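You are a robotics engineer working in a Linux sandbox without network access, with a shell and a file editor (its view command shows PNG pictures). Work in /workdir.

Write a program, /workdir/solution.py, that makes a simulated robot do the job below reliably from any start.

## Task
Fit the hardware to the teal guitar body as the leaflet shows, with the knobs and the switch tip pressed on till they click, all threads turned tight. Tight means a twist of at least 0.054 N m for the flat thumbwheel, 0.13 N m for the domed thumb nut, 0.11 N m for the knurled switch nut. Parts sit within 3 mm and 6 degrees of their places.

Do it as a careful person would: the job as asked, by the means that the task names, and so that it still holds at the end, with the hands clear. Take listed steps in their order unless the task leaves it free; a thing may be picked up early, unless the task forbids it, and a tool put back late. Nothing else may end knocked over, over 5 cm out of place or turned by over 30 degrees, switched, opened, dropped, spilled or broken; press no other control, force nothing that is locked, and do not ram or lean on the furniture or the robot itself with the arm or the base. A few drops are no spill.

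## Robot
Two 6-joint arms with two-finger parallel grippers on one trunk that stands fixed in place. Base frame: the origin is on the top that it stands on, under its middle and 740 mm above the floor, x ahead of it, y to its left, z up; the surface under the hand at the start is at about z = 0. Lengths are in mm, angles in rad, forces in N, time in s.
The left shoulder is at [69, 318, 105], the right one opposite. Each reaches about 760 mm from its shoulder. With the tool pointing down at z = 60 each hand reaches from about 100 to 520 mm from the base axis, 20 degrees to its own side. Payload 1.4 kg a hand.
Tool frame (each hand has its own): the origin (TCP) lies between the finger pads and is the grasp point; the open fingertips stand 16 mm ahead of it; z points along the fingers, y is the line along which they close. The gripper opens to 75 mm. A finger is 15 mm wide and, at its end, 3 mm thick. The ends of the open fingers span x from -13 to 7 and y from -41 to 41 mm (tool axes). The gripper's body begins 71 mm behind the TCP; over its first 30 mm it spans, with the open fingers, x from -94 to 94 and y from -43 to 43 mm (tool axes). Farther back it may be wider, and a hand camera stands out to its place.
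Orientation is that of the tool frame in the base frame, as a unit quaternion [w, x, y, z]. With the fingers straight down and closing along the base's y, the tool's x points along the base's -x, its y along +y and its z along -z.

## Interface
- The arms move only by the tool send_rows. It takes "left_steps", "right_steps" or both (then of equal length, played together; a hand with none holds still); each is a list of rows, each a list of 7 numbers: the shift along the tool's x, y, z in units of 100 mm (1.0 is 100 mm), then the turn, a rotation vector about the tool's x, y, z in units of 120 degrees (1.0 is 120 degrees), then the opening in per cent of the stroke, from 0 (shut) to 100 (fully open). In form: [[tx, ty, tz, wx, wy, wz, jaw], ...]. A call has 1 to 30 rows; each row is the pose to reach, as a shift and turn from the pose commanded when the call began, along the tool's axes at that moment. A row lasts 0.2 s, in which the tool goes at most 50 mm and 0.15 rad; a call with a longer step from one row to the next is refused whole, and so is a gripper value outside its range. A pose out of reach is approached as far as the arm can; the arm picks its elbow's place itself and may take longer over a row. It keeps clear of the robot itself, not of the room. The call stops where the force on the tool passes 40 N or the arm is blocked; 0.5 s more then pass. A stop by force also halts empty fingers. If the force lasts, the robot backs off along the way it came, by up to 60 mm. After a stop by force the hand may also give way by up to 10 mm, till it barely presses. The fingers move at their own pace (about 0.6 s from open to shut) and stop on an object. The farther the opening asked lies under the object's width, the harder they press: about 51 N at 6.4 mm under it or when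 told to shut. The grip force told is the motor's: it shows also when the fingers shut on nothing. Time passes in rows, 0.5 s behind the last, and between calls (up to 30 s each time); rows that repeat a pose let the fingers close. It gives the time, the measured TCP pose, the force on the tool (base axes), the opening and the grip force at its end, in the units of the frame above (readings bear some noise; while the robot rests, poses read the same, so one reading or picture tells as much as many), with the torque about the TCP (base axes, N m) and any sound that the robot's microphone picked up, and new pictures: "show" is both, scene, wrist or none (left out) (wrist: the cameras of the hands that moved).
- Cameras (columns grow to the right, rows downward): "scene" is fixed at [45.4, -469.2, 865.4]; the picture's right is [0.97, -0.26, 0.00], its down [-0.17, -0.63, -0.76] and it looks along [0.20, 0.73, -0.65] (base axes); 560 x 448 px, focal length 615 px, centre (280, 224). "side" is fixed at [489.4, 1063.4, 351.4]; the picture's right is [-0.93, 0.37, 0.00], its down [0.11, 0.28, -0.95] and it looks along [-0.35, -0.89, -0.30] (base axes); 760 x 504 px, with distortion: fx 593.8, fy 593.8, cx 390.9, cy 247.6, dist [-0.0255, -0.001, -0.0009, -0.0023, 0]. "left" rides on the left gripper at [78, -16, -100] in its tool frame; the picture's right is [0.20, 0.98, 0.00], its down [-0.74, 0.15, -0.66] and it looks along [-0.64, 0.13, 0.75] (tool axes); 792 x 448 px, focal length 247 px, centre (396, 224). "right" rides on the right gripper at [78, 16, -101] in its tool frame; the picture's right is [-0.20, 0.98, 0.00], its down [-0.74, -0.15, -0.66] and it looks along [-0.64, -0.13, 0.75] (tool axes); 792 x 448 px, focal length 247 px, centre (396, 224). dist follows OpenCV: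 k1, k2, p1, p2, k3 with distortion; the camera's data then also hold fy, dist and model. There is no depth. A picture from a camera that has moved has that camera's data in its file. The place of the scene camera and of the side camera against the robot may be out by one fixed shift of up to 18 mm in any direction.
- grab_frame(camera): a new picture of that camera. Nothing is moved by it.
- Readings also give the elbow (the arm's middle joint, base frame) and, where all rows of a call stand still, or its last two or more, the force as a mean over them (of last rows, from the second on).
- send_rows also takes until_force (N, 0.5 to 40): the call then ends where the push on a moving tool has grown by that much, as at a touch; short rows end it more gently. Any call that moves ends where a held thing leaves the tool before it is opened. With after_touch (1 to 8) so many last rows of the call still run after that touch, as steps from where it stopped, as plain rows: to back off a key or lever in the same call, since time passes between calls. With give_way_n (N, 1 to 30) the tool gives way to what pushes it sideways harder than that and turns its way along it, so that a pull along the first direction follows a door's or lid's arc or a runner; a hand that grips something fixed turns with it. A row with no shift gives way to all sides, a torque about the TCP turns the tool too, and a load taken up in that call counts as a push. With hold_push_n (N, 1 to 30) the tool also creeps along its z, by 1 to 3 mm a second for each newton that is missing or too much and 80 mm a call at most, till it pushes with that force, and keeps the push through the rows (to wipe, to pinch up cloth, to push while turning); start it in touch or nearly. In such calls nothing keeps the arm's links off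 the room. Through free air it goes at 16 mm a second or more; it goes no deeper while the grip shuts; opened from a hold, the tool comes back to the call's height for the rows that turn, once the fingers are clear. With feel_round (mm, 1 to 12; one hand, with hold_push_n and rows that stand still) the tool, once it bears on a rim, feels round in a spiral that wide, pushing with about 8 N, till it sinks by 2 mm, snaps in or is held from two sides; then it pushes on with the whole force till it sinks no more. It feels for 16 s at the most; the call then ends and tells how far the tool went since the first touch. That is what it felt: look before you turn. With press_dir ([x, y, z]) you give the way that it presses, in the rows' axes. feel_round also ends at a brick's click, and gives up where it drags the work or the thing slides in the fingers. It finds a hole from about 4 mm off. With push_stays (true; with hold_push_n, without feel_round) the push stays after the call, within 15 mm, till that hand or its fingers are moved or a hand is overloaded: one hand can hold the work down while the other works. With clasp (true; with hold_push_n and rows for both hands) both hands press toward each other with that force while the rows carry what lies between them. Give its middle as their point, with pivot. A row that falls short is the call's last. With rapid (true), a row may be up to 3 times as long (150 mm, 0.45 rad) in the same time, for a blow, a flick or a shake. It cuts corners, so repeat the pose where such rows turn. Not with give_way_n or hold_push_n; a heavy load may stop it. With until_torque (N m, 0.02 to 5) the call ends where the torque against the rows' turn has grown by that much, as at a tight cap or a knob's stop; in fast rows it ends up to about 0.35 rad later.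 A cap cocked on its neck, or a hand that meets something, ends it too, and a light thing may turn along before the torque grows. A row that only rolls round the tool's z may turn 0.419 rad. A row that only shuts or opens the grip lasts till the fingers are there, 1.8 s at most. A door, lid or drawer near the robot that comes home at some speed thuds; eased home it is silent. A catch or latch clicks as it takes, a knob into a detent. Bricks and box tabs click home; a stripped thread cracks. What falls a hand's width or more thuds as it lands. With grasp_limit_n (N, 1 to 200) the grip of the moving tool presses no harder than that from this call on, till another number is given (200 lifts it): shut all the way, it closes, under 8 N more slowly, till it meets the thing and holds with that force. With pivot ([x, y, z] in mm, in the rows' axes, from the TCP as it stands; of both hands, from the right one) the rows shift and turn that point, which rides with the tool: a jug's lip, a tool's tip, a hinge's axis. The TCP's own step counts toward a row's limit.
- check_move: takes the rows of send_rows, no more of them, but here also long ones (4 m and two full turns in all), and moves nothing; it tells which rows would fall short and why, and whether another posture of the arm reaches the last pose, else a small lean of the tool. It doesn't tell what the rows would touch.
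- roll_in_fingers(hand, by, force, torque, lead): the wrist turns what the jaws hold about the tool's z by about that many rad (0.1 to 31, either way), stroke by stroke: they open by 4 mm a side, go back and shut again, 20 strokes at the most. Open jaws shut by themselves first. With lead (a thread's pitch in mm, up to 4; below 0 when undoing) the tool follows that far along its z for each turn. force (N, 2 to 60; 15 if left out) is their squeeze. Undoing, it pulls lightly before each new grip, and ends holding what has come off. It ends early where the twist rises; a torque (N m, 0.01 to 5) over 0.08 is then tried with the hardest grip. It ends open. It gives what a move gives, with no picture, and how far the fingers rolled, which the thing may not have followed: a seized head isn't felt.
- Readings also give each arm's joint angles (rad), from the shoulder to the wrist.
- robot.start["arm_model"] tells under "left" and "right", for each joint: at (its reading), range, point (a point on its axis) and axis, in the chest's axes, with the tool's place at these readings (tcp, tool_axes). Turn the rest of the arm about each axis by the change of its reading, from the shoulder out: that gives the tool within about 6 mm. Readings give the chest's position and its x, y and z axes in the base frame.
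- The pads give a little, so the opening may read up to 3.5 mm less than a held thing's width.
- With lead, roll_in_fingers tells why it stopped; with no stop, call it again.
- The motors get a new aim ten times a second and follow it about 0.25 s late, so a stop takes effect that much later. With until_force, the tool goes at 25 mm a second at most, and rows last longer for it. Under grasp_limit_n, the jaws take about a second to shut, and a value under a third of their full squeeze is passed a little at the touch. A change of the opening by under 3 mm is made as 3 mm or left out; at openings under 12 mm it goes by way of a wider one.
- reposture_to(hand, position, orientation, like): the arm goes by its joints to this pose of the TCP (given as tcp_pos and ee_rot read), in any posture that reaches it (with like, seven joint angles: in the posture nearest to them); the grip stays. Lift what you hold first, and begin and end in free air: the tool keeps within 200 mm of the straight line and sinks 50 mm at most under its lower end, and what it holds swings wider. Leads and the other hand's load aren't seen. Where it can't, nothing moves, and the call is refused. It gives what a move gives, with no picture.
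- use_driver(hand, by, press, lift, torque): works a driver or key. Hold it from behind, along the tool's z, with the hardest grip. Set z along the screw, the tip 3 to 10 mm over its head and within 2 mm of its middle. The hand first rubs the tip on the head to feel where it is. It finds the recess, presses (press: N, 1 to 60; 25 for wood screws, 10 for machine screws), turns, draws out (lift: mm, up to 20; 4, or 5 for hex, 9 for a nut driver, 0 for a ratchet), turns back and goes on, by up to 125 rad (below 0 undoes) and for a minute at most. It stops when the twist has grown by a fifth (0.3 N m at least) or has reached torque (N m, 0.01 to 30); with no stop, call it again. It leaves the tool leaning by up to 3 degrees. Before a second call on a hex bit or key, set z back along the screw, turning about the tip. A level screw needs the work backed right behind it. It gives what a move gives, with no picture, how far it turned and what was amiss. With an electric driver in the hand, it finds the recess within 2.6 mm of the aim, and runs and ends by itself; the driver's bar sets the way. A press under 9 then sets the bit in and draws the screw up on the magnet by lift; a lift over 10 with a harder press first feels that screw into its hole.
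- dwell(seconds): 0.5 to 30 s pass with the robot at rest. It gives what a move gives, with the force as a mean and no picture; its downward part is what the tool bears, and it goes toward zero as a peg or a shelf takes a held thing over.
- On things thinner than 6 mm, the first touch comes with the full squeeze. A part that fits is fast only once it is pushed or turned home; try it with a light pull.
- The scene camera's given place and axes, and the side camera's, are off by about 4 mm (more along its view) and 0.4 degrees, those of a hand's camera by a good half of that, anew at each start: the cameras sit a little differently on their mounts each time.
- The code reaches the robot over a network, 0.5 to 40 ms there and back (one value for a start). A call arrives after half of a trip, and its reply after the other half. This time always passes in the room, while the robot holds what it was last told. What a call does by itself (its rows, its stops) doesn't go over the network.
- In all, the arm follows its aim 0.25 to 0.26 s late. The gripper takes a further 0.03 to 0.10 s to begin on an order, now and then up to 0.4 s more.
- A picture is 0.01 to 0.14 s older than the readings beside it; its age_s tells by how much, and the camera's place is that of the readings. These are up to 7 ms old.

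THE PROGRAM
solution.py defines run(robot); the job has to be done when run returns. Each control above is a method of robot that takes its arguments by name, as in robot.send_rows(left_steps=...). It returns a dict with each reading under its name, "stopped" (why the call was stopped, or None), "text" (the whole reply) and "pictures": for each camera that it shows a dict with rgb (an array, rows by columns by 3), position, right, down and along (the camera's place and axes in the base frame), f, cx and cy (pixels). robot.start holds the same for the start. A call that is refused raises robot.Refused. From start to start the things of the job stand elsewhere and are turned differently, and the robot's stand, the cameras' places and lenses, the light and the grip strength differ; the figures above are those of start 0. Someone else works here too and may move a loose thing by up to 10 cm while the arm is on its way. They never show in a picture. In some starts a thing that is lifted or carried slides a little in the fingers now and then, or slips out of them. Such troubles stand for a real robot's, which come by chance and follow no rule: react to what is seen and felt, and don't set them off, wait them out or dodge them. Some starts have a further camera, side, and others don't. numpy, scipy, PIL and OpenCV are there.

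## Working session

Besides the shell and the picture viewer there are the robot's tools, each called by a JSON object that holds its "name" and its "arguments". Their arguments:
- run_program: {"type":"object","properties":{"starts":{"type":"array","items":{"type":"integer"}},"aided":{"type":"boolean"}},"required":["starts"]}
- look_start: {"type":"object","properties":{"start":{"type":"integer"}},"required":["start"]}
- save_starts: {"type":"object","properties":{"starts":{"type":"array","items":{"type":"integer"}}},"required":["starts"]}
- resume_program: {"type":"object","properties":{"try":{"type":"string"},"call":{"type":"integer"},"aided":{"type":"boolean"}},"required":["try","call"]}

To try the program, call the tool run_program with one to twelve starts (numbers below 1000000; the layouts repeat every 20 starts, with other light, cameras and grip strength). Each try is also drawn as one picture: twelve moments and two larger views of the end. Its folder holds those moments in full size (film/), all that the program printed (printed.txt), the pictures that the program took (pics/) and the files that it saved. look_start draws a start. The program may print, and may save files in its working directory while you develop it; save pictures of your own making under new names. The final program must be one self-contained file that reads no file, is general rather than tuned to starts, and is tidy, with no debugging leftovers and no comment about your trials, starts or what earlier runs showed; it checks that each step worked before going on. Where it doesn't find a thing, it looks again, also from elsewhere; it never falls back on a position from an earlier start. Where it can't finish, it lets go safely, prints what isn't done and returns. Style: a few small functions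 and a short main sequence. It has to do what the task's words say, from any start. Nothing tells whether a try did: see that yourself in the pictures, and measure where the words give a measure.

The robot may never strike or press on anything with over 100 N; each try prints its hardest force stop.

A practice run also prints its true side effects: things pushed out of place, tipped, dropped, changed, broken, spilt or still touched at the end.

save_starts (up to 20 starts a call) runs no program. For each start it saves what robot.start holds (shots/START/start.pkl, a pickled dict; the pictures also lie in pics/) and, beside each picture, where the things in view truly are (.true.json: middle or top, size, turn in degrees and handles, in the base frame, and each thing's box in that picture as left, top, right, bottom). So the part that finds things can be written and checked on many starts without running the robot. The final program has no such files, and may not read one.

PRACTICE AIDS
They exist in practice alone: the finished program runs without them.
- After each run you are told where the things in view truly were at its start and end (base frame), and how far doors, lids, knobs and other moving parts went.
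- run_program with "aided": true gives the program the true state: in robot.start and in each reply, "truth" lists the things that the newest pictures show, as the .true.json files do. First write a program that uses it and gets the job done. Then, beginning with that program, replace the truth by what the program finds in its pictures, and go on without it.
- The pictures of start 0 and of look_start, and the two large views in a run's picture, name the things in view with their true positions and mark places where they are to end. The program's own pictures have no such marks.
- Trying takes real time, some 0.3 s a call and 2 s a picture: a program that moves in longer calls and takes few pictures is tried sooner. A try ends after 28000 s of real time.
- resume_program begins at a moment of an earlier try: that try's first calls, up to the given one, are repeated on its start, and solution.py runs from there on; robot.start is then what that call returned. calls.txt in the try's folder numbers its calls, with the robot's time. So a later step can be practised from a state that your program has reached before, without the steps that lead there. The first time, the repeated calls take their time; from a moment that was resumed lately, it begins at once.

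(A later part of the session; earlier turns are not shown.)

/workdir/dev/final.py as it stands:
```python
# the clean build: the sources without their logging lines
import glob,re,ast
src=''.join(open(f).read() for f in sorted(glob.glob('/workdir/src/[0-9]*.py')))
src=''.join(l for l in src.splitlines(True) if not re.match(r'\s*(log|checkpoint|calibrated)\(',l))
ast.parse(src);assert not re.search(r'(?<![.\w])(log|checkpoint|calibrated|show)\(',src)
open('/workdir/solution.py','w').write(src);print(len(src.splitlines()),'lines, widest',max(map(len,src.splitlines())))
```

{"name": "resume_program", "arguments": {"try": "065_start499", "call": 214}}

```text
start 499: the program ran to its end; ended at 418 s after 131 calls; force stops 0; side effects: none; picture: runs/068_start499/film.png
truly, at the start (base frame, mm): open black pickup middle [174.0, 426.0, 13.0], turned -31.0 degrees; cream pickup ring middle [382.0, 417.0, 4.0], turned 13.0 degrees; covered gold pickup middle [289.0, 400.0, 13.0], turned -13.0 degrees; cream pickup ring middle [462.0, 393.0, 4.0], turned -1.0 degrees; saddle bridge middle [416.0, 561.0, 7.0], turned 2.0 degrees; tailpiece middle [503.0, 580.0, 7.0], turned -32.0 degrees; jack plate middle [375.0, 605.0, 9.0], turned -92.0 degrees; cream switch washer middle [308.0, 496.0, 2.0], turned -77.0 degrees; flat thumbwheel middle [118.0, 630.0, 3.0], turned -74.0 degrees; domed thumb nut middle [175.0, 586.0, 7.0], turned -99.0 degrees; flat thumbwheel middle [230.0, 619.0, 3.0], turned -61.0 degrees; domed thumb nut middle [136.0, 562.0, 7.0], turned -110.0 degrees; black knob middle [262.0, 562.0, 8.0], turned -88.0 degrees; black knob middle [313.0, 582.0, 8.0], turned -73.0 degrees; orange knob middle [189.0, 528.0, 8.0],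 turned -111.0 degrees; orange knob middle [238.0, 478.0, 8.0], turned -81.0 degrees
truly, at the end (base frame, mm): open black pickup middle [344.0, 88.0, 42.0], turned -90.0 degrees; cream pickup ring middle [345.0, 165.0, 47.0], turned -90.0 degrees; covered gold pickup middle [344.0, 165.0, 42.0], turned -90.0 degrees; cream pickup ring middle [344.0, 89.0, 47.0], turned -90.0 degrees; saddle bridge middle [416.0, 561.0, 7.0], turned 2.0 degrees; tailpiece middle [503.0, 580.0, 7.0], turned -32.0 degrees; jack plate middle [266.0, 133.0, 40.0], turned 89.0 degrees; cream switch washer middle [417.0, 75.0, 45.0], turned 104.0 degrees; flat thumbwheel middle [118.0, 630.0, 3.0], turned -74.0 degrees; domed thumb nut middle [175.0, 586.0, 7.0], turned -99.0 degrees; flat thumbwheel middle [230.0, 619.0, 3.0], turned -61.0 degrees; domed thumb nut middle [136.0, 562.0, 7.0], turned -110.0 degrees; black knob middle [262.0, 562.0, 8.0], turned -88.0 degrees; black knob middle [313.0, 582.0, 8.0], turned -73.0 degrees; orange knob middle [189.0, 528.0, 8.0], turned -111.0 degrees; orange knob middle [238.0, 478.0, 8.0], turned -81.0 degrees
```

```bash
cd /workdir; grep -v "^  #\|\[view\|body\|off \[" runs/068_start499/log.txt | cut -c1-200 | head -70; cat runs/068_start499/printed.txt
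```

```text
PLACED
CHECKPOINT 220 3 washer held
    dropped [(0, 392.0, 422.0, 2.0, 0.94), (0, 392.0, 422.0, 2.0, 0.93), (0, 392.0, 421.0, 2.0, 0.93), (0, 393.0, 421.0, 2.0, 0.93), (0, 391.0, 421.0, 2.0, 0.93)]
    arm left 0
  cpu 0.7
    spot [395.29 412.33   1.46   0.15  -0.12 101.73] score 0.91 moved [-0.69  0.35] 0.3027214462764647
    part [395.76 412.07   0.84   0.    -0.   101.75] like 0.85
    landed True [0.14 1.02]
    set down [169.21  41.27   4.24   0.07  -0.38 -90.15]
    spot [392.17 421.23   1.12   0.     0.01  -0.04] score 0.92 moved [-0.25 -0.97] 0
    part [392.68 420.31   1.49   0.     0.    -0.13] like 0.90
    landed True [-0.59  1.52]
    held [ 0.59  0.   -0.03] [-0.53  0.1  -0.04 -0.   -0.27  0.  ] like 0.81 sup 0.92
CHECKPOINT 269 3 washer held
    ease 0.17477276478060721 216
    held [-0.53  0.1  -0.04] [-0.52  0.1  -0.04 -0.   -0.27  0.  ] like 0.95 sup 0.99
    held [-0.52  0.1  -0.04] [-0.52  0.1  -0.04  0.   -0.27  0.  ] like 0.96 sup 1.00
    held [-0.52  0.1  -0.04] [-0.53  0.09 -0.04  0.   -0.27  0.  ] like 0.96 sup 1.00
    AT [0. 0.] [-0.55  0.65  4.8 ]
    at [-0.19  1.01 -0.23]
    sits [[ 0.84  0.81  0.79  0.69  0.31  0.23]
 [-0.21  1.37  3.62  4.96  9.43 12.85]]
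CHECKPOINT 285 6 ring 
    arm left 0
    spot [169.49  40.23   2.88   0.23   0.09 -90.3 ] score 0.91 moved [ 0.28 -1.04] -0.15463963671348324
    part [168.92  41.51   3.94  -0.    -0.   -90.35] like 0.86
    landed True [1.03 0.16]
    held [-1.02  0.   -0.05] [-1.02  0.27 -0.05  0.   -0.31 -0.02] like 0.89 sup 0.98
CHECKPOINT 299 6 ring held
    ease 0.28742669227156736 0
    held [-1.02  0.27 -0.05] [-1.03  0.32 -0.04 -0.   -0.31  0.04] like 0.85 sup 0.90
    held [-1.03  0.32 -0.04] [-0.99  0.27 -0.04 -0.   -0.32  0.03] like 0.91 sup 0.94
    held [-1.03  0.32 -0.04] [-1.    0.31 -0.04 -0.   -0.32  0.05] like 0.92 sup 0.93
    AT [0. 0.] [-0.31 -0.01  3.14]
    at [ 0.8  -0.45  1.04]
    sits [[ 0.95  0.95  0.82  0.66  0.65  0.65]
 [ 0.51  0.67  2.58  8.97 11.39 11.66]]
CHECKPOINT 315 7 ring 
    arm left 0
    spot [475.08 386.19   1.49   0.06  -0.04  88.  ] score 0.89 moved [-0.8  -0.32] 0.5510559948440772
    part [475.71 387.79   1.34   0.    -0.    88.28] like 0.89
    landed True [-0.81  1.58]
    held [ 0.81  0.   -0.11] [ 1.1   0.37 -0.11  0.    0.05  0.06] like 0.84 sup 0.82
CHECKPOINT 329 7 ring held
    ease 0.23173269000131347 0
    held [ 1.1   0.37 -0.11] [ 1.09  0.32 -0.11  0.    0.05  0.12] like 0.88 sup 0.88
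    held [ 1.09  0.32 -0.11] [ 1.12  0.33 -0.11  0.    0.05  0.14] like 0.89 sup 0.86
    held [ 1.09  0.32 -0.11] [ 1.12  0.29 -0.11  0.    0.05  0.14] like 0.88 sup 0.85
    AT [0. 0.] [-1.13 -0.06  2.83]
    at [-1.5  -0.68  0.92]
    sits [[ 0.96  0.81  0.74  0.65  0.62  0.45]
 [ 0.71  1.58  2.4  10.04 11.09 13.15]]
```

```bash
cd /workdir; rm -rf src_v15; cp -r src src_v15; python3 dev/final.py; cp solution.py solution_clean_v15.py; python3 -m pyflakes solution.py 2>&1 | head; grep -n "open(\|pickle\|import " solution.py
```

```text
1676 lines, widest 122
python3.13: No module named pyflakes
6:import contextlib
7:import functools
8:import itertools
9:import re
10:from dataclasses import dataclass, field, replace
12:import cv2
13:import numpy as np
14:from scipy import fft
```

{"name": "run_program", "arguments": {"starts": [501,502,503,504,505,506,507,508,509,510,511,512]}}

```text
start 501: the program ran to its end; ended at 1435 s after 1267 calls; force stops 0; side effects: none; picture: runs/069_start501/film.png
truly, at the start (base frame, mm): open black pickup middle [122.0, 154.0, 13.0], turned -6.0 degrees; cream pickup ring middle [328.0, 217.0, 4.0], turned 0.0 degrees; covered gold pickup middle [240.0, 247.0, 13.0], turned 18.0 degrees; cream pickup ring middle [448.0, 229.0, 4.0], turned -16.0 degrees; saddle bridge middle [413.0, 403.0, 7.0], turned 0.0 degrees; tailpiece middle [463.0, 357.0, 7.0], turned 4.0 degrees; jack plate middle [372.0, 429.0, 9.0], turned -78.0 degrees; cream switch washer middle [313.0, 318.0, 2.0], turned -82.0 degrees; flat thumbwheel middle [155.0, 419.0, 3.0], turned -91.0 degrees; domed thumb nut middle [129.0, 373.0, 7.0], turned -78.0 degrees; flat thumbwheel middle [143.0, 242.0, 3.0], turned -115.0 degrees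; domed thumb nut middle [169.0, 370.0, 7.0], turned -89.0 degrees; black knob middle [278.0, 366.0, 8.0], turned -89.0 degrees; black knob middle [416.0, 329.0, 8.0], turned -91.0 degrees; orange knob middle [163.0, 310.0, 8.0], turned -84.0 degrees; orange knob middle [251.0, 318.0, 8.0], turned -100.0 degrees
truly, at the end (base frame, mm): open black pickup middle [344.0, -111.0, 42.0], turned -90.0 degrees; cream pickup ring middle [345.0, -110.0, 47.0], turned -90.0 degrees; covered gold pickup middle [345.0, -36.0, 42.0], turned 90.0 degrees; cream pickup ring middle [345.0, -36.0, 47.0], turned -90.0 degrees; saddle bridge middle [346.0, 11.0, 58.0], turned -90.0 degrees; tailpiece middle [346.0, 52.0, 50.0], turned -90.0 degrees; jack plate middle [267.0, -66.0, 40.0], turned -91.0 degrees; cream switch washer middle [417.0, -125.0, 45.0], turned 14.0 degrees; flat thumbwheel middle [309.0, 11.0, 48.0], turned -106.0 degrees; domed thumb nut middle [387.0, 53.0, 63.0], turned -55.0 degrees; flat thumbwheel middle [382.0, 11.0, 48.0], turned -91.0 degrees; domed thumb nut middle [305.0, 53.0, 63.0], turned -168.0 degrees; black knob middle [264.0, 87.0, 52.0], turned -57.0 degrees; black knob middle [230.0, 49.0, 52.0], turned -69.0 degrees; orange knob middle [266.0, 23.0, 52.0], turned -84.0 degrees; orange knob middle [235.0, -9.0, 52.0], turned -60.0 degrees

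start 502: the program ran to its end; ended at 1569 s after 1389 calls; force stops 0; side effects: none; picture: runs/069_start502/film.png
truly, at the start (base frame, mm): open black pickup middle [107.0, 16.0, 13.0], turned 7.0 degrees; cream pickup ring middle [360.0, 103.0, 4.0], turned 8.0 degrees; covered gold pickup middle [171.0, 132.0, 13.0], turned 35.0 degrees; cream pickup ring middle [467.0, 128.0, 4.0], turned 1.0 degrees; saddle bridge middle [428.0, 312.0, 7.0], turned -10.0 degrees; tailpiece middle [489.0, 291.0, 7.0], turned 19.0 degrees; jack plate middle [369.0, 322.0, 9.0], turned -94.0 degrees; cream switch washer middle [249.0, 95.0, 2.0], turned -99.0 degrees; flat thumbwheel middle [256.0, 293.0, 3.0], turned -124.0 degrees; domed thumb nut middle [173.0, 299.0, 7.0], turned -105.0 degrees; flat thumbwheel middle [128.0, 264.0, 3.0], turned -80.0 degrees; domed thumb nut middle [269.0, 152.0, 7.0], turned -103.0 degrees; black knob middle [378.0, 225.0, 8.0], turned -60.0 degrees; black knob middle [304.0, 303.0, 8.0], turned -90.0 degrees; orange knob middle [125.0, 217.0, 8.0], turned -110.0 degrees; orange knob middle [235.0, 237.0, 8.0], turned -86.0 degrees
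truly, at the end (base frame, mm): open black pickup middle [345.0, -211.0, 42.0], turned -90.0 degrees; cream pickup ring middle [346.0, -135.0, 47.0], turned -90.0 degrees; covered gold pickup middle [345.0, -135.0, 42.0], turned -90.0 degrees; cream pickup ring middle [345.0, -211.0, 47.0], turned -90.0 degrees; saddle bridge middle [346.0, -88.0, 58.0], turned -91.0 degrees; tailpiece middle [346.0, -46.0, 50.0], turned -90.0 degrees; jack plate middle [267.0, -166.0, 40.0], turned -91.0 degrees; cream switch washer middle [418.0, -224.0, 45.0], turned 103.0 degrees; flat thumbwheel middle [308.0, -89.0, 48.0], turned -10.0 degrees; domed thumb nut middle [304.0, -47.0, 63.0], turned 162.0 degrees; flat thumbwheel middle [382.0, -89.0, 48.0], turned 22.0 degrees; domed thumb nut middle [386.0, -47.0, 63.0], turned 118.0 degrees; black knob middle [263.0, -13.0, 52.0], turned 159.0 degrees; black knob middle [229.0, -51.0, 52.0], turned 109.0 degrees; orange knob middle [265.0, -77.0, 52.0], turned 99.0 degrees; orange knob middle [235.0, -109.0, 52.0], turned 110.0 degrees

start 503: the program ran to its end; ended at 1679 s after 1495 calls; force stops 0; side effects: none; picture: runs/069_start503/film.png
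truly, at the start (base frame, mm): open black pickup middle [142.0, 220.0, 13.0], turned -34.0 degrees; cream pickup ring middle [322.0, 298.0, 4.0], turned -11.0 degrees; covered gold pickup middle [234.0, 330.0, 13.0], turned 13.0 degrees; cream pickup ring middle [439.0, 328.0, 4.0], turned 15.0 degrees; saddle bridge middle [433.0, 458.0, 7.0], turned -9.0 degrees; tailpiece middle [511.0, 465.0, 7.0], turned -11.0 degrees; jack plate middle [367.0, 492.0, 9.0], turned -95.0 degrees; cream switch washer middle [322.0, 395.0, 2.0], turned -92.0 degrees; flat thumbwheel middle [266.0, 466.0, 3.0], turned -73.0 degrees; domed thumb nut middle [160.0, 531.0, 7.0], turned -57.0 degrees; flat thumbwheel middle [122.0, 448.0, 3.0], turned -66.0 degrees; domed thumb nut middle [141.0, 359.0, 7.0], turned -73.0 degrees; black knob middle [386.0, 549.0, 8.0], turned -85.0 degrees; black knob middle [322.0, 507.0, 8.0], turned -89.0 degrees; orange knob middle [153.0, 307.0, 8.0], turned -80.0 degrees; orange knob middle [167.0, 416.0, 8.0], turned -72.0 degrees
truly, at the end (base frame, mm): open black pickup middle [345.0, -10.0, 42.0], turned -90.0 degrees; cream pickup ring middle [344.0, 64.0, 47.0], turned -90.0 degrees; covered gold pickup middle [345.0, 65.0, 42.0], turned 90.0 degrees; cream pickup ring middle [345.0, -10.0, 47.0], turned -90.0 degrees; saddle bridge middle [344.0, 111.0, 58.0], turned 90.0 degrees; tailpiece middle [344.0, 154.0, 50.0], turned 90.0 degrees; jack plate middle [267.0, 33.0, 40.0], turned 89.0 degrees; cream switch washer middle [418.0, -24.0, 45.0], turned -39.0 degrees; flat thumbwheel middle [382.0, 111.0, 48.0], turned -13.0 degrees; domed thumb nut middle [386.0, 153.0, 63.0], turned -148.0 degrees; flat thumbwheel middle [308.0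, 111.0, 48.0], turned -16.0 degrees; domed thumb nut middle [304.0, 153.0, 63.0], turned 150.0 degrees; black knob middle [263.0, 187.0, 52.0], turned -92.0 degrees; black knob middle [229.0, 149.0, 52.0], turned -124.0 degrees; orange knob middle [235.0, 91.0, 52.0], turned -42.0 degrees; orange knob middle [265.0, 123.0, 52.0], turned -75.0 degrees

start 504: the program ran to its end; ended at 1614 s after 1502 calls; force stops 0; side effects: none; picture: runs/069_start504/film.png
truly, at the start (base frame, mm): open black pickup middle [138.0, 200.0, 13.0], turned -27.0 degrees; cream pickup ring middle [365.0, 208.0, 4.0], turned -11.0 degrees; covered gold pickup middle [286.0, 235.0, 13.0], turned 19.0 degrees; cream pickup ring middle [453.0, 217.0, 4.0], turned -12.0 degrees; saddle bridge middle [436.0, 411.0, 7.0], turned 3.0 degrees; tailpiece middle [527.0, 359.0, 7.0], turned 19.0 degrees; jack plate middle [387.0, 425.0, 9.0], turned -72.0 degrees; cream switch washer middle [364.0, 296.0, 2.0], turned -95.0 degrees; flat thumbwheel middle [278.0, 389.0, 3.0], turned -93.0 degrees; domed thumb nut middle [148.0, 370.0, 7.0], turned -81.0 degrees; flat thumbwheel middle [133.0, 323.0, 3.0], turned -66.0 degrees; domed thumb nut middle [221.0, 238.0, 7.0], turned -62.0 degrees; black knob middle [198.0, 368.0, 8.0], turned -54.0 degrees; black knob middle [393.0, 343.0, 8.0], turned -93.0 degrees; orange knob middle [211.0, 301.0, 8.0], turned -84.0 degrees; orange knob middle [254.0, 316.0, 8.0], turned -95.0 degrees
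truly, at the end (base frame, mm): open black pickup middle [345.0, -111.0, 42.0], turned 90.0 degrees; cream pickup ring middle [345.0, -35.0, 47.0], turned -90.0 degrees; covered gold pickup middle [344.0, -34.0, 42.0], turned -90.0 degrees; cream pickup ring middle [345.0, -112.0, 47.0], turned 90.0 degrees; saddle bridge middle [345.0, 12.0, 58.0], turned -90.0 degrees; tailpiece middle [344.0, 54.0, 50.0], turned 90.0 degrees; jack plate middle [267.0, -68.0, 40.0], turned 89.0 degrees; cream switch washer middle [417.0, -124.0, 45.0], turned -107.0 degrees; flat thumbwheel middle [307.0, 11.0, 48.0], turned 106.0 degrees; domed thumb nut middle [385.0, 53.0, 63.0], turned 173.0 degrees; flat thumbwheel middle [381.0, 11.0, 48.0], turned -16.0 degrees; domed thumb nut middle [303.0, 53.0, 63.0], turned -86.0 degrees; black knob middle [228.0, 49.0, 52.0], turned 105.0 degrees; black knob middle [262.0, 87.0, 52.0], turned 111.0 degrees; orange knob middle [234.0, -9.0, 52.0], turned -60.0 degrees; orange knob middle [264.0, 23.0, 52.0], turned 99.0 degrees

start 505: the program ran to its end; ended at 1650 s after 1409 calls; force stops 0; side effects: none; picture: runs/069_start505/film.png
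truly, at the start (base frame, mm): open black pickup middle [108.0, 154.0, 13.0], turned 34.0 degrees; cream pickup ring middle [333.0, 285.0, 4.0], turned -3.0 degrees; covered gold pickup middle [187.0, 289.0, 13.0], turned 29.0 degrees; cream pickup ring middle [406.0, 265.0, 4.0], turned 7.0 degrees; saddle bridge middle [438.0, 387.0, 7.0], turned -14.0 degrees; tailpiece middle [526.0, 447.0, 7.0], turned 8.0 degrees; jack plate middle [376.0, 452.0, 9.0], turned -89.0 degrees; cream switch washer middle [282.0, 370.0, 2.0], turned -106.0 degrees; flat thumbwheel middle [144.0, 460.0, 3.0], turned -117.0 degrees; domed thumb nut middle [153.0, 393.0, 7.0], turned -58.0 degrees; flat thumbwheel middle [226.0, 421.0, 3.0], turned -77.0 degrees; domed thumb nut middle [279.0, 303.0, 7.0], turned -102.0 degrees; black knob middle [236.0, 465.0, 8.0], turned -94.0 degrees; black knob middle [294.0, 462.0, 8.0], turned -126.0 degrees; orange knob middle [229.0, 369.0, 8.0], turned -93.0 degrees; orange knob middle [269.0, 241.0, 8.0], turned -95.0 degrees
truly, at the end (base frame, mm): open black pickup middle [344.0, -61.0, 42.0], turned -90.0 degrees; cream pickup ring middle [344.0, -61.0, 47.0], turned 90.0 degrees; covered gold pickup middle [345.0, 14.0, 42.0], turned 90.0 degrees; cream pickup ring middle [345.0, 13.0, 47.0], turned 90.0 degrees; saddle bridge middle [346.0, 60.0, 58.0], turned -90.0 degrees; tailpiece middle [346.0, 103.0, 50.0], turned -90.0 degrees; jack plate middle [267.0, -18.0, 40.0], turned 89.0 degrees; cream switch washer middle [416.0, -76.0, 45.0], turned -83.0 degrees; flat thumbwheel middle [308.0, 61.0, 48.0], turned 48.0 degrees; domed thumb nut middle [386.0, 103.0, 63.0], turned -143.0 degrees; flat thumbwheel middle [382.0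, 61.0, 48.0], turned 80.0 degrees; domed thumb nut middle [304.0, 103.0, 63.0], turned -142.0 degrees; black knob middle [229.0, 99.0, 52.0], turned 130.0 degrees; black knob middle [263.0, 137.0, 52.0], turned -129.0 degrees; orange knob middle [235.0, 41.0, 52.0], turned -79.0 degrees; orange knob middle [265.0, 73.0, 52.0], turned -27.0 degrees

start 506: the program ran to its end; ended at 1657 s after 1357 calls; force stops 0; side effects: none; picture: runs/069_start506/film.png
truly, at the start (base frame, mm): open black pickup middle [134.0, 38.0, 13.0], turned 11.0 degrees; cream pickup ring middle [382.0, 134.0, 4.0], turned -2.0 degrees; covered gold pickup middle [283.0, 89.0, 13.0], turned 14.0 degrees; cream pickup ring middle [456.0, 107.0, 4.0], turned 6.0 degrees; saddle bridge middle [423.0, 253.0, 7.0], turned 2.0 degrees; tailpiece middle [479.0, 303.0, 7.0], turned -15.0 degrees; jack plate middle [374.0, 326.0, 9.0], turned -106.0 degrees; cream switch washer middle [320.0, 164.0, 2.0], turned -96.0 degrees; flat thumbwheel middle [267.0, 346.0, 3.0], turned -105.0 degrees; domed thumb nut middle [385.0, 261.0, 7.0], turned -90.0 degrees; flat thumbwheel middle [270.0, 180.0, 3.0], turned -92.0 degrees; domed thumb nut middle [147.0, 215.0, 7.0], turned -120.0 degrees; black knob middle [245.0, 266.0, 8.0], turned -122.0 degrees; black knob middle [297.0, 296.0, 8.0], turned -70.0 degrees; orange knob middle [102.0, 135.0, 8.0], turned -68.0 degrees; orange knob middle [201.0, 192.0, 8.0], turned -74.0 degrees
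truly, at the end (base frame, mm): open black pickup middle [344.0, -209.0, 42.0], turned -90.0 degrees; cream pickup ring middle [344.0, -133.0, 47.0], turned 91.0 degrees; covered gold pickup middle [343.0, -133.0, 42.0], turned -90.0 degrees; cream pickup ring middle [345.0, -208.0, 47.0], turned 90.0 degrees; saddle bridge middle [344.0, -88.0, 58.0], turned -90.0 degrees; tailpiece middle [344.0, -46.0, 50.0], turned 90.0 degrees; jack plate middle [266.0, -166.0, 40.0], turned -89.0 degrees; cream switch washer middle [416.0, -223.0, 45.0], turned 112.0 degrees; flat thumbwheel middle [307.0, -88.0, 48.0], turned -40.0 degrees; domed thumb nut middle [384.0, -45.0, 63.0], turned -81.0 degrees; flat thumbwheel middle [381.0, -87.0, 48.0], turned -175.0 degrees; domed thumb nut middle [302.0, -46.0, 63.0], turned 133.0 degrees; black knob middle [227.0, -50.0, 52.0], turned -59.0 degrees; black knob middle [261.0, -12.0, 52.0], turned -19.0 degrees; orange knob middle [264.0, -76.0, 52.0], turned 162.0 degrees; orange knob middle [234.0, -108.0, 52.0], turned 5.0 degrees

start 507: the program ran to its end; ended at 1583 s after 1259 calls; force stops 0; side effects: none; picture: runs/069_start507/film.png
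truly, at the start (base frame, mm): open black pickup middle [119.0, 60.0, 13.0], turned -32.0 degrees; cream pickup ring middle [383.0, 137.0, 4.0], turned 7.0 degrees; covered gold pickup middle [255.0, 149.0, 13.0], turned -24.0 degrees; cream pickup ring middle [462.0, 114.0, 4.0], turned 2.0 degrees; saddle bridge middle [482.0, 302.0, 7.0], turned -30.0 degrees; tailpiece middle [569.0, 272.0, 7.0], turned 11.0 degrees; jack plate middle [390.0, 272.0, 9.0], turned -87.0 degrees; cream switch washer middle [328.0, 217.0, 2.0], turned -90.0 degrees; flat thumbwheel middle [253.0, 331.0, 3.0], turned -107.0 degrees; domed thumb nut middle [168.0, 255.0, 7.0], turned -61.0 degrees; flat thumbwheel middle [202.0, 299.0, 3.0], turned -114.0 degrees; domed thumb nut middle [325.0, 159.0, 7.0], turned -80.0 degrees; black knob middle [248.0, 282.0, 8.0], turned -88.0 degrees; black knob middle [313.0, 270.0, 8.0], turned -74.0 degrees; orange knob middle [84.0, 152.0, 8.0], turned -88.0 degrees; orange knob middle [218.0, 227.0, 8.0], turned -96.0 degrees
truly, at the end (base frame, mm): open black pickup middle [344.0, -211.0, 42.0], turned -90.0 degrees; cream pickup ring middle [345.0, -135.0, 47.0], turned -90.0 degrees; covered gold pickup middle [345.0, -135.0, 42.0], turned 90.0 degrees; cream pickup ring middle [344.0, -211.0, 47.0], turned -90.0 degrees; saddle bridge middle [344.0, -90.0, 58.0], turned 89.0 degrees; tailpiece middle [346.0, -48.0, 50.0], turned -90.0 degrees; jack plate middle [266.0, -167.0, 40.0], turned -90.0 degrees; cream switch washer middle [417.0, -224.0, 45.0], turned 11.0 degrees; flat thumbwheel middle [382.0, -89.0, 48.0], turned 133.0 degrees; domed thumb nut middle [386.0, -47.0, 63.0], turned -30.0 degrees; flat thumbwheel middle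 [308.0, -89.0, 48.0], turned 105.0 degrees; domed thumb nut middle [304.0, -47.0, 63.0], turned -166.0 degrees; black knob middle [229.0, -51.0, 52.0], turned 108.0 degrees; black knob middle [263.0, -13.0, 52.0], turned -25.0 degrees; orange knob middle [265.0, -77.0, 52.0], turned 24.0 degrees; orange knob middle [235.0, -109.0, 52.0], turned -28.0 degrees

start 508: the program ran to its end; ended at 1489 s after 1331 calls; force stops 0; side effects: none; picture: runs/069_start508/film.png
truly, at the start (base frame, mm): open black pickup middle [143.0, 205.0, 13.0], turned -3.0 degrees; cream pickup ring middle [354.0, 305.0, 4.0], turned 15.0 degrees; covered gold pickup middle [258.0, 329.0, 13.0], turned 18.0 degrees; cream pickup ring middle [443.0, 316.0, 4.0], turned -22.0 degrees; saddle bridge middle [449.0, 461.0, 7.0], turned -30.0 degrees; tailpiece middle [525.0, 463.0, 7.0], turned 6.0 degrees; jack plate middle [375.0, 499.0, 9.0], turned -82.0 degrees; cream switch washer middle [207.0, 442.0, 2.0], turned -106.0 degrees; flat thumbwheel middle [199.0, 515.0, 3.0], turned -82.0 degrees; domed thumb nut middle [258.0, 517.0, 7.0], turned -88.0 degrees; flat thumbwheel middle [147.0, 434.0, 3.0], turned -83.0 degrees; domed thumb nut middle [270.0, 476.0, 7.0], turned -83.0 degrees; black knob middle [302.0, 520.0, 8.0], turned -82.0 degrees; black knob middle [330.0, 469.0, 8.0], turned -91.0 degrees; orange knob middle [99.0, 410.0, 8.0], turned -62.0 degrees; orange knob middle [178.0, 347.0, 8.0], turned -63.0 degrees
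truly, at the end (base frame, mm): open black pickup middle [346.0, -12.0, 42.0], turned 90.0 degrees; cream pickup ring middle [346.0, 64.0, 47.0], turned 90.0 degrees; covered gold pickup middle [345.0, 64.0, 42.0], turned 90.0 degrees; cream pickup ring middle [346.0, -12.0, 47.0], turned -91.0 degrees; saddle bridge middle [347.0, 111.0, 58.0], turned -90.0 degrees; tailpiece middle [347.0, 152.0, 50.0], turned -90.0 degrees; jack plate middle [268.0, 32.0, 40.0], turned 89.0 degrees; cream switch washer middle [416.0, -26.0, 45.0], turned -85.0 degrees; flat thumbwheel middle [383.0, 110.0, 48.0], turned 104.0 degrees; domed thumb nut middle [387.0, 152.0, 63.0], turned -179.0 degrees; flat thumbwheel middle [309.0, 111.0, 48.0], turned 85.0 degrees; domed thumb nut middle [305.0, 153.0, 63.0], turned -147.0 degrees; black knob middle [264.0, 187.0, 52.0], turned 155.0 degrees; black knob middle [230.0, 149.0, 52.0], turned -117.0 degrees; orange knob middle [266.0, 123.0, 52.0], turned -119.0 degrees; orange knob middle [236.0, 91.0, 52.0], turned 96.0 degrees

start 509: the program ran to its end; ended at 1630 s after 1311 calls; force stops 0; side effects: none; picture: runs/069_start509/film.png
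truly, at the start (base frame, mm): open black pickup middle [149.0, 83.0, 13.0], turned -11.0 degrees; cream pickup ring middle [379.0, 99.0, 4.0], turned 4.0 degrees; covered gold pickup middle [280.0, 122.0, 13.0], turned -31.0 degrees; cream pickup ring middle [456.0, 161.0, 4.0], turned 3.0 degrees; saddle bridge middle [520.0, 275.0, 7.0], turned 0.0 degrees; tailpiece middle [463.0, 274.0, 7.0], turned 1.0 degrees; jack plate middle [391.0, 293.0, 9.0], turned -83.0 degrees; cream switch washer middle [334.0, 228.0, 2.0], turned -85.0 degrees; flat thumbwheel middle [280.0, 283.0, 3.0], turned -116.0 degrees; domed thumb nut middle [174.0, 315.0, 7.0], turned -70.0 degrees; flat thumbwheel middle [137.0, 228.0, 3.0], turned -94.0 degrees; domed thumb nut middle [211.0, 169.0, 7.0], turned -122.0 degrees; black knob middle [285.0, 342.0, 8.0], turned -77.0 degrees; black knob middle [385.0, 223.0, 8.0], turned -110.0 degrees; orange knob middle [216.0, 249.0, 8.0], turned -109.0 degrees; orange knob middle [274.0, 205.0, 8.0], turned -91.0 degrees
truly, at the end (base frame, mm): open black pickup middle [345.0, -211.0, 42.0], turned -90.0 degrees; cream pickup ring middle [346.0, -136.0, 47.0], turned 90.0 degrees; covered gold pickup middle [346.0, -135.0, 42.0], turned -90.0 degrees; cream pickup ring middle [346.0, -210.0, 47.0], turned 90.0 degrees; saddle bridge middle [345.0, -89.0, 58.0], turned -90.0 degrees; tailpiece middle [346.0, -46.0, 50.0], turned 90.0 degrees; jack plate middle [267.0, -166.0, 40.0], turned -91.0 degrees; cream switch washer middle [417.0, -225.0, 45.0], turned -49.0 degrees; flat thumbwheel middle [308.0, -89.0, 48.0], turned -65.0 degrees; domed thumb nut middle [304.0, -47.0, 63.0], turned 100.0 degrees; flat thumbwheel middle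 [382.0, -89.0, 48.0], turned 40.0 degrees; domed thumb nut middle [386.0, -47.0, 63.0], turned 95.0 degrees; black knob middle [229.0, -51.0, 52.0], turned 88.0 degrees; black knob middle [263.0, -13.0, 52.0], turned 111.0 degrees; orange knob middle [235.0, -109.0, 52.0], turned 84.0 degrees; orange knob middle [265.0, -77.0, 52.0], turned 126.0 degrees

start 510: the program ran to its end; ended at 1402 s after 1247 calls; force stops 0; side effects: none; picture: runs/069_start510/film.png
truly, at the start (base frame, mm): open black pickup middle [137.0, 215.0, 13.0], turned 4.0 degrees; cream pickup ring middle [383.0, 333.0, 4.0], turned 6.0 degrees; covered gold pickup middle [312.0, 300.0, 13.0], turned -6.0 degrees; cream pickup ring middle [469.0, 323.0, 4.0], turned -4.0 degrees; saddle bridge middle [421.0, 445.0, 7.0], turned 5.0 degrees; tailpiece middle [474.0, 486.0, 7.0], turned 15.0 degrees; jack plate middle [374.0, 470.0, 9.0], turned -89.0 degrees; cream switch washer middle [243.0, 319.0, 2.0], turned -87.0 degrees; flat thumbwheel middle [126.0, 519.0, 3.0], turned -52.0 degrees; domed thumb nut middle [170.0, 530.0, 7.0], turned -94.0 degrees; flat thumbwheel middle [127.0, 467.0, 3.0], turned -58.0 degrees; domed thumb nut middle [298.0, 371.0, 7.0], turned -106.0 degrees; black knob middle [272.0, 468.0, 8.0], turned -123.0 degrees; black knob middle [321.0, 479.0, 8.0], turned -88.0 degrees; orange knob middle [143.0, 336.0, 8.0], turned -83.0 degrees; orange knob middle [238.0, 410.0, 8.0], turned -111.0 degrees
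truly, at the end (base frame, mm): open black pickup middle [345.0, -10.0, 42.0], turned 90.0 degrees; cream pickup ring middle [346.0, 64.0, 47.0], turned -90.0 degrees; covered gold pickup middle [345.0, 65.0, 42.0], turned -90.0 degrees; cream pickup ring middle [345.0, -10.0, 47.0], turned -90.0 degrees; saddle bridge middle [345.0, 112.0, 58.0], turned -90.0 degrees; tailpiece middle [346.0, 154.0, 50.0], turned -90.0 degrees; jack plate middle [267.0, 32.0, 40.0], turned 89.0 degrees; cream switch washer middle [417.0, -24.0, 45.0], turned 171.0 degrees; flat thumbwheel middle [382.0, 111.0, 48.0], turned 103.0 degrees; domed thumb nut middle [386.0, 153.0, 63.0], turned -174.0 degrees; flat thumbwheel middle [308.0, 111.0, 48.0], turned -54.0 degrees; domed thumb nut middle [304.0, 153.0, 63.0], turned -151.0 degrees; black knob middle [229.0, 149.0, 52.0], turned 135.0 degrees; black knob middle [263.0, 187.0, 52.0], turned 156.0 degrees; orange knob middle [265.0, 123.0, 52.0], turned 9.0 degrees; orange knob middle [235.0, 91.0, 52.0], turned 79.0 degrees

start 511: the program ran to its end; ended at 1324 s after 1121 calls; force stops 0; side effects: none; picture: runs/069_start511/film.png
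truly, at the start (base frame, mm): open black pickup middle [213.0, 333.0, 13.0], turned 26.0 degrees; cream pickup ring middle [377.0, 315.0, 4.0], turned -13.0 degrees; covered gold pickup middle [297.0, 314.0, 13.0], turned 6.0 degrees; cream pickup ring middle [466.0, 359.0, 4.0], turned 4.0 degrees; saddle bridge middle [479.0, 500.0, 7.0], turned -24.0 degrees; tailpiece middle [543.0, 452.0, 7.0], turned -6.0 degrees; jack plate middle [392.0, 505.0, 9.0], turned -75.0 degrees; cream switch washer middle [347.0, 434.0, 2.0], turned -85.0 degrees; flat thumbwheel middle [169.0, 519.0, 3.0], turned -117.0 degrees; domed thumb nut middle [272.0, 524.0, 7.0], turned -111.0 degrees; flat thumbwheel middle [231.0, 464.0, 3.0], turned -73.0 degrees; domed thumb nut middle [174.0, 439.0, 7.0], turned -95.0 degrees; black knob middle [272.0, 485.0, 8.0], turned -88.0 degrees; black knob middle [320.0, 504.0, 8.0], turned -113.0 degrees; orange knob middle [114.0, 403.0, 8.0], turned -106.0 degrees; orange knob middle [280.0, 434.0, 8.0], turned -102.0 degrees
truly, at the end (base frame, mm): open black pickup middle [345.0, -12.0, 42.0], turned 90.0 degrees; cream pickup ring middle [345.0, 64.0, 47.0], turned -89.0 degrees; covered gold pickup middle [346.0, 64.0, 42.0], turned -90.0 degrees; cream pickup ring middle [345.0, -12.0, 47.0], turned -90.0 degrees; saddle bridge middle [346.0, 110.0, 58.0], turned -90.0 degrees; tailpiece middle [346.0, 153.0, 50.0], turned -90.0 degrees; jack plate middle [267.0, 33.0, 40.0], turned 89.0 degrees; cream switch washer middle [416.0, -25.0, 45.0], turned -68.0 degrees; flat thumbwheel middle [382.0, 111.0, 48.0], turned 57.0 degrees; domed thumb nut middle [386.0, 153.0, 63.0], turned -178.0 degrees; flat thumbwheel middle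 [308.0, 111.0, 48.0], turned 135.0 degrees; domed thumb nut middle [304.0, 153.0, 63.0], turned -152.0 degrees; black knob middle [229.0, 149.0, 52.0], turned 151.0 degrees; black knob middle [263.0, 187.0, 52.0], turned 105.0 degrees; orange knob middle [265.0, 123.0, 52.0], turned 62.0 degrees; orange knob middle [235.0, 91.0, 52.0], turned 81.0 degrees

start 512: the program ran to its end; ended at 1536 s after 1274 calls; force stops 0; side effects: none; picture: runs/069_start512/film.png
truly, at the start (base frame, mm): open black pickup middle [150.0, 45.0, 13.0], turned -4.0 degrees; cream pickup ring middle [384.0, 128.0, 4.0], turned -7.0 degrees; covered gold pickup middle [252.0, 134.0, 13.0], turned 1.0 degrees; cream pickup ring middle [463.0, 147.0, 4.0], turned 7.0 degrees; saddle bridge middle [481.0, 265.0, 7.0], turned 27.0 degrees; tailpiece middle [548.0, 297.0, 7.0], turned -10.0 degrees; jack plate middle [384.0, 293.0, 9.0], turned -96.0 degrees; cream switch washer middle [331.0, 233.0, 2.0], turned -94.0 degrees; flat thumbwheel middle [233.0, 321.0, 3.0], turned -100.0 degrees; domed thumb nut middle [157.0, 312.0, 7.0], turned -118.0 degrees; flat thumbwheel middle [115.0, 171.0, 3.0], turned -82.0 degrees; domed thumb nut middle [176.0, 231.0, 7.0], turned -114.0 degrees; black knob middle [335.0, 341.0, 8.0], turned -76.0 degrees; black knob middle [381.0, 222.0, 8.0], turned -95.0 degrees; orange knob middle [271.0, 274.0, 8.0], turned -96.0 degrees; orange knob middle [197.0, 129.0, 8.0], turned -79.0 degrees
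truly, at the end (base frame, mm): open black pickup middle [345.0, -210.0, 42.0], turned -90.0 degrees; cream pickup ring middle [346.0, -135.0, 47.0], turned -90.0 degrees; covered gold pickup middle [345.0, -135.0, 42.0], turned 90.0 degrees; cream pickup ring middle [346.0, -211.0, 47.0], turned 90.0 degrees; saddle bridge middle [346.0, -88.0, 58.0], turned -90.0 degrees; tailpiece middle [345.0, -46.0, 50.0], turned -90.0 degrees; jack plate middle [268.0, -167.0, 40.0], turned 90.0 degrees; cream switch washer middle [418.0, -225.0, 45.0], turned 17.0 degrees; flat thumbwheel middle [309.0, -89.0, 48.0], turned 138.0 degrees; domed thumb nut middle [304.0, -47.0, 63.0], turned -173.0 degrees; flat thumbwheel middle [383.0, -89.0, 48.0], turned 79.0 degrees; domed thumb nut middle [386.0, -47.0, 63.0], turned -110.0 degrees; black knob middle [263.0, -13.0, 52.0], turned -55.0 degrees; black knob middle [229.0, -51.0, 52.0], turned 110.0 degrees; orange knob middle [236.0, -109.0, 52.0], turned -50.0 degrees; orange knob middle [265.0, -77.0, 52.0], turned 176.0 degrees
```

```bash
cd /workdir; for d in runs/069_*; do echo "$d: [$(cat $d/printed.txt)] thud=$(grep -c thud $d/calls.txt) left=$(grep -c 'left the tool' $d/calls.txt)"; done; head -5 runs/069_start501/calls.txt | cut -c1-300; cat /tmp/last.py; python3 /tmp/last.py 069 -6
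```

```text
runs/069_start501: [] thud=0 left=0
runs/069_start502: [] thud=0 left=0
runs/069_start503: [] thud=0 left=0
runs/069_start504: [] thud=0 left=0
runs/069_start505: [] thud=0 left=0
runs/069_start506: [] thud=0 left=0
runs/069_start507: [] thud=0 left=0
runs/069_start508: [] thud=0 left=0
runs/069_start509: [] thud=0 left=0
runs/069_start510: [] thud=0 left=0
runs/069_start511: [] thud=0 left=0
runs/069_start512: [] thud=0 left=0
1 1.8 s send_rows
2 1.8 s grab_frame
3 5.0 s send_rows
4 7.0 s send_rows
5 7.0 s grab_frame
import sys,glob,cv2,numpy as np,os
tiles=[]
for d in sorted(glob.glob('/workdir/runs/%s_start*'%sys.argv[1])):
    p=sorted(glob.glob(d+'/pics/*.png'),key=lambda f:int(os.path.basename(f).split('_')[0]))
    im=cv2.imread(p[int(sys.argv[2])])[0:330,76:716]
    cv2.putText(im,d[-3:]+' '+os.path.basename(p[int(sys.argv[2])]),(5,20),0,0.6,(0,255,255),2)
    tiles.append(im)
while len(tiles)%3: tiles.append(0*tiles[0])
cv2.imwrite('/workdir/view/last.png',np.vstack([np.hstack(tiles[i:i+3]) for i in range(0,len(tiles),3)]))
```

View /workdir/view/last.png

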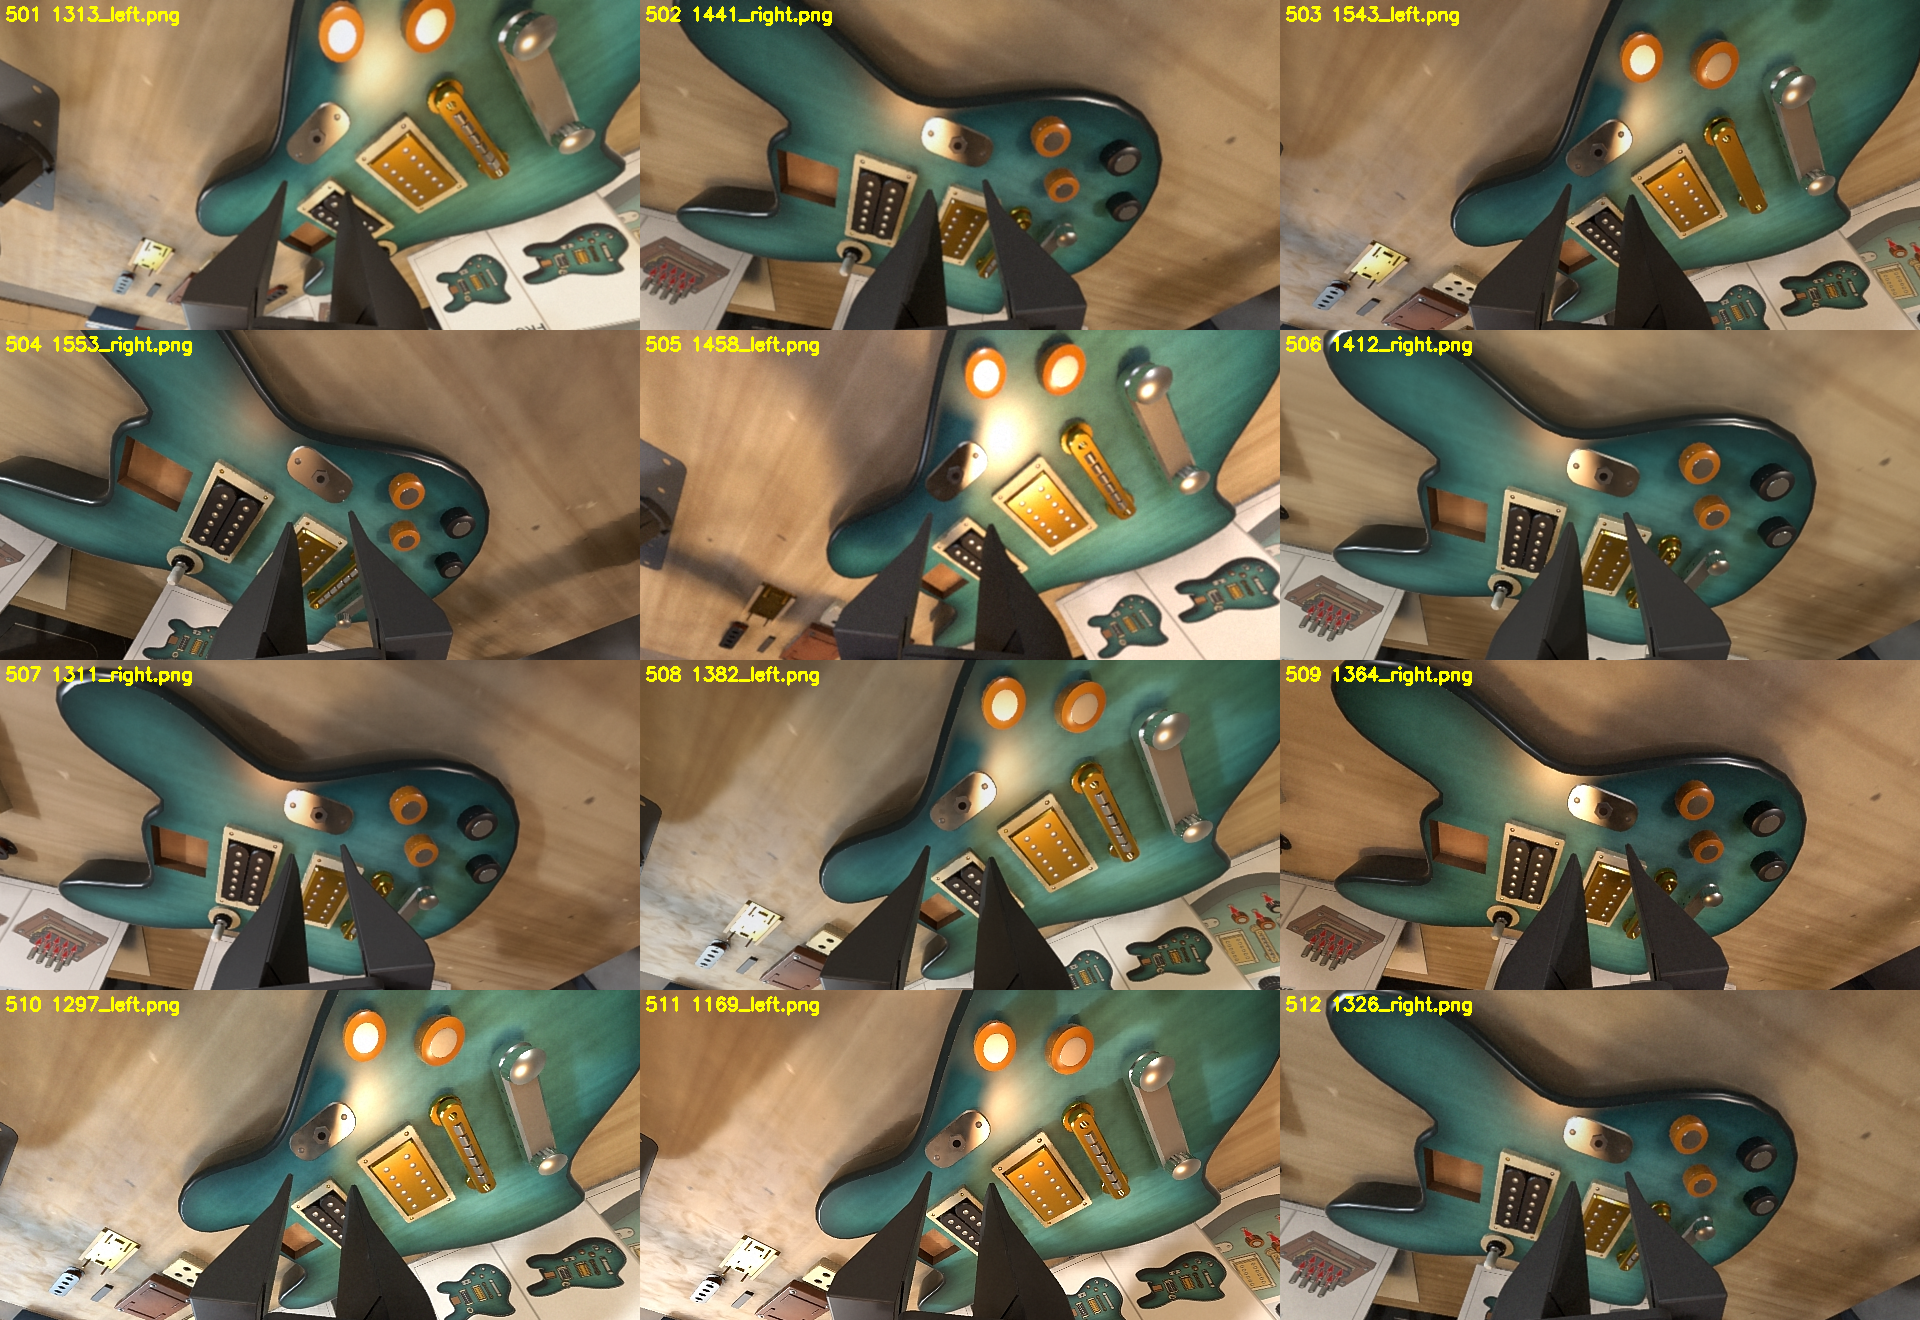

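```bash
cd /workdir; ls runs/069_start503/pics/*.png | wc -l; python3 - <<'E'
import glob,os,cv2,numpy as np
d='/workdir/runs/069_start503'
p=sorted(glob.glob(d+'/pics/*.png'),key=lambda f:int(os.path.basename(f).split('_')[0]))
print([os.path.basename(f) for f in p[-8:]])
ims=[cv2.imread(f) for f in (p[-1],p[-6])]
cv2.imwrite('/workdir/view/a.png',np.vstack([cv2.resize(i[:330,150:700],None,fx=2,fy=2,interpolation=cv2.INTER_CUBIC) for i in ims]))
E
cat /tmp/grab.py; ls runs/069_start503 runs/069_start503/film
```

```text
301
['1532_left.png', '1540_left.png', '1543_left.png', '1545_left.png', '1548_right.png', '1551_left.png', '1554_right.png', '1557_left.png']
import sys,glob,cv2,numpy as np,os
d='/workdir/runs/'+sys.argv[1]
calls=[l.split() for l in open(d+'/calls.txt')]
g=[int(c[0]) for c in calls if c[3]=='grab_frame']
p=sorted(glob.glob(d+'/pics/*.png'),key=lambda f:int(os.path.basename(f).split('_')[0]))
p=p[len(p)-len(g):]
m=dict(zip(g,p));tiles=[]
for a in sys.argv[2:]:
    im=cv2.imread(m[int(a)])[0:330,76:716]
    cv2.putText(im,a+' '+os.path.basename(m[int(a)]),(5,20),0,0.6,(0,255,255),2);tiles.append(im)
while len(tiles)%3: tiles.append(0*tiles[0])
cv2.imwrite('/workdir/view/grab.png',np.vstack([np.hstack(tiles[i:i+3]) for i in range(0,len(tiles),3)]))
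runs/069_start503:
calls.txt
film
film.png
pics
printed.txt
solution.py

runs/069_start503/film:
00_0s.png
01_63s.png
02_110s.png
03_178s.png
04_276s.png
05_385s.png
06_594s.png
07_773s.png
08_951s.png
09_1171s.png
10_1371s.png
11_1679s.png
```

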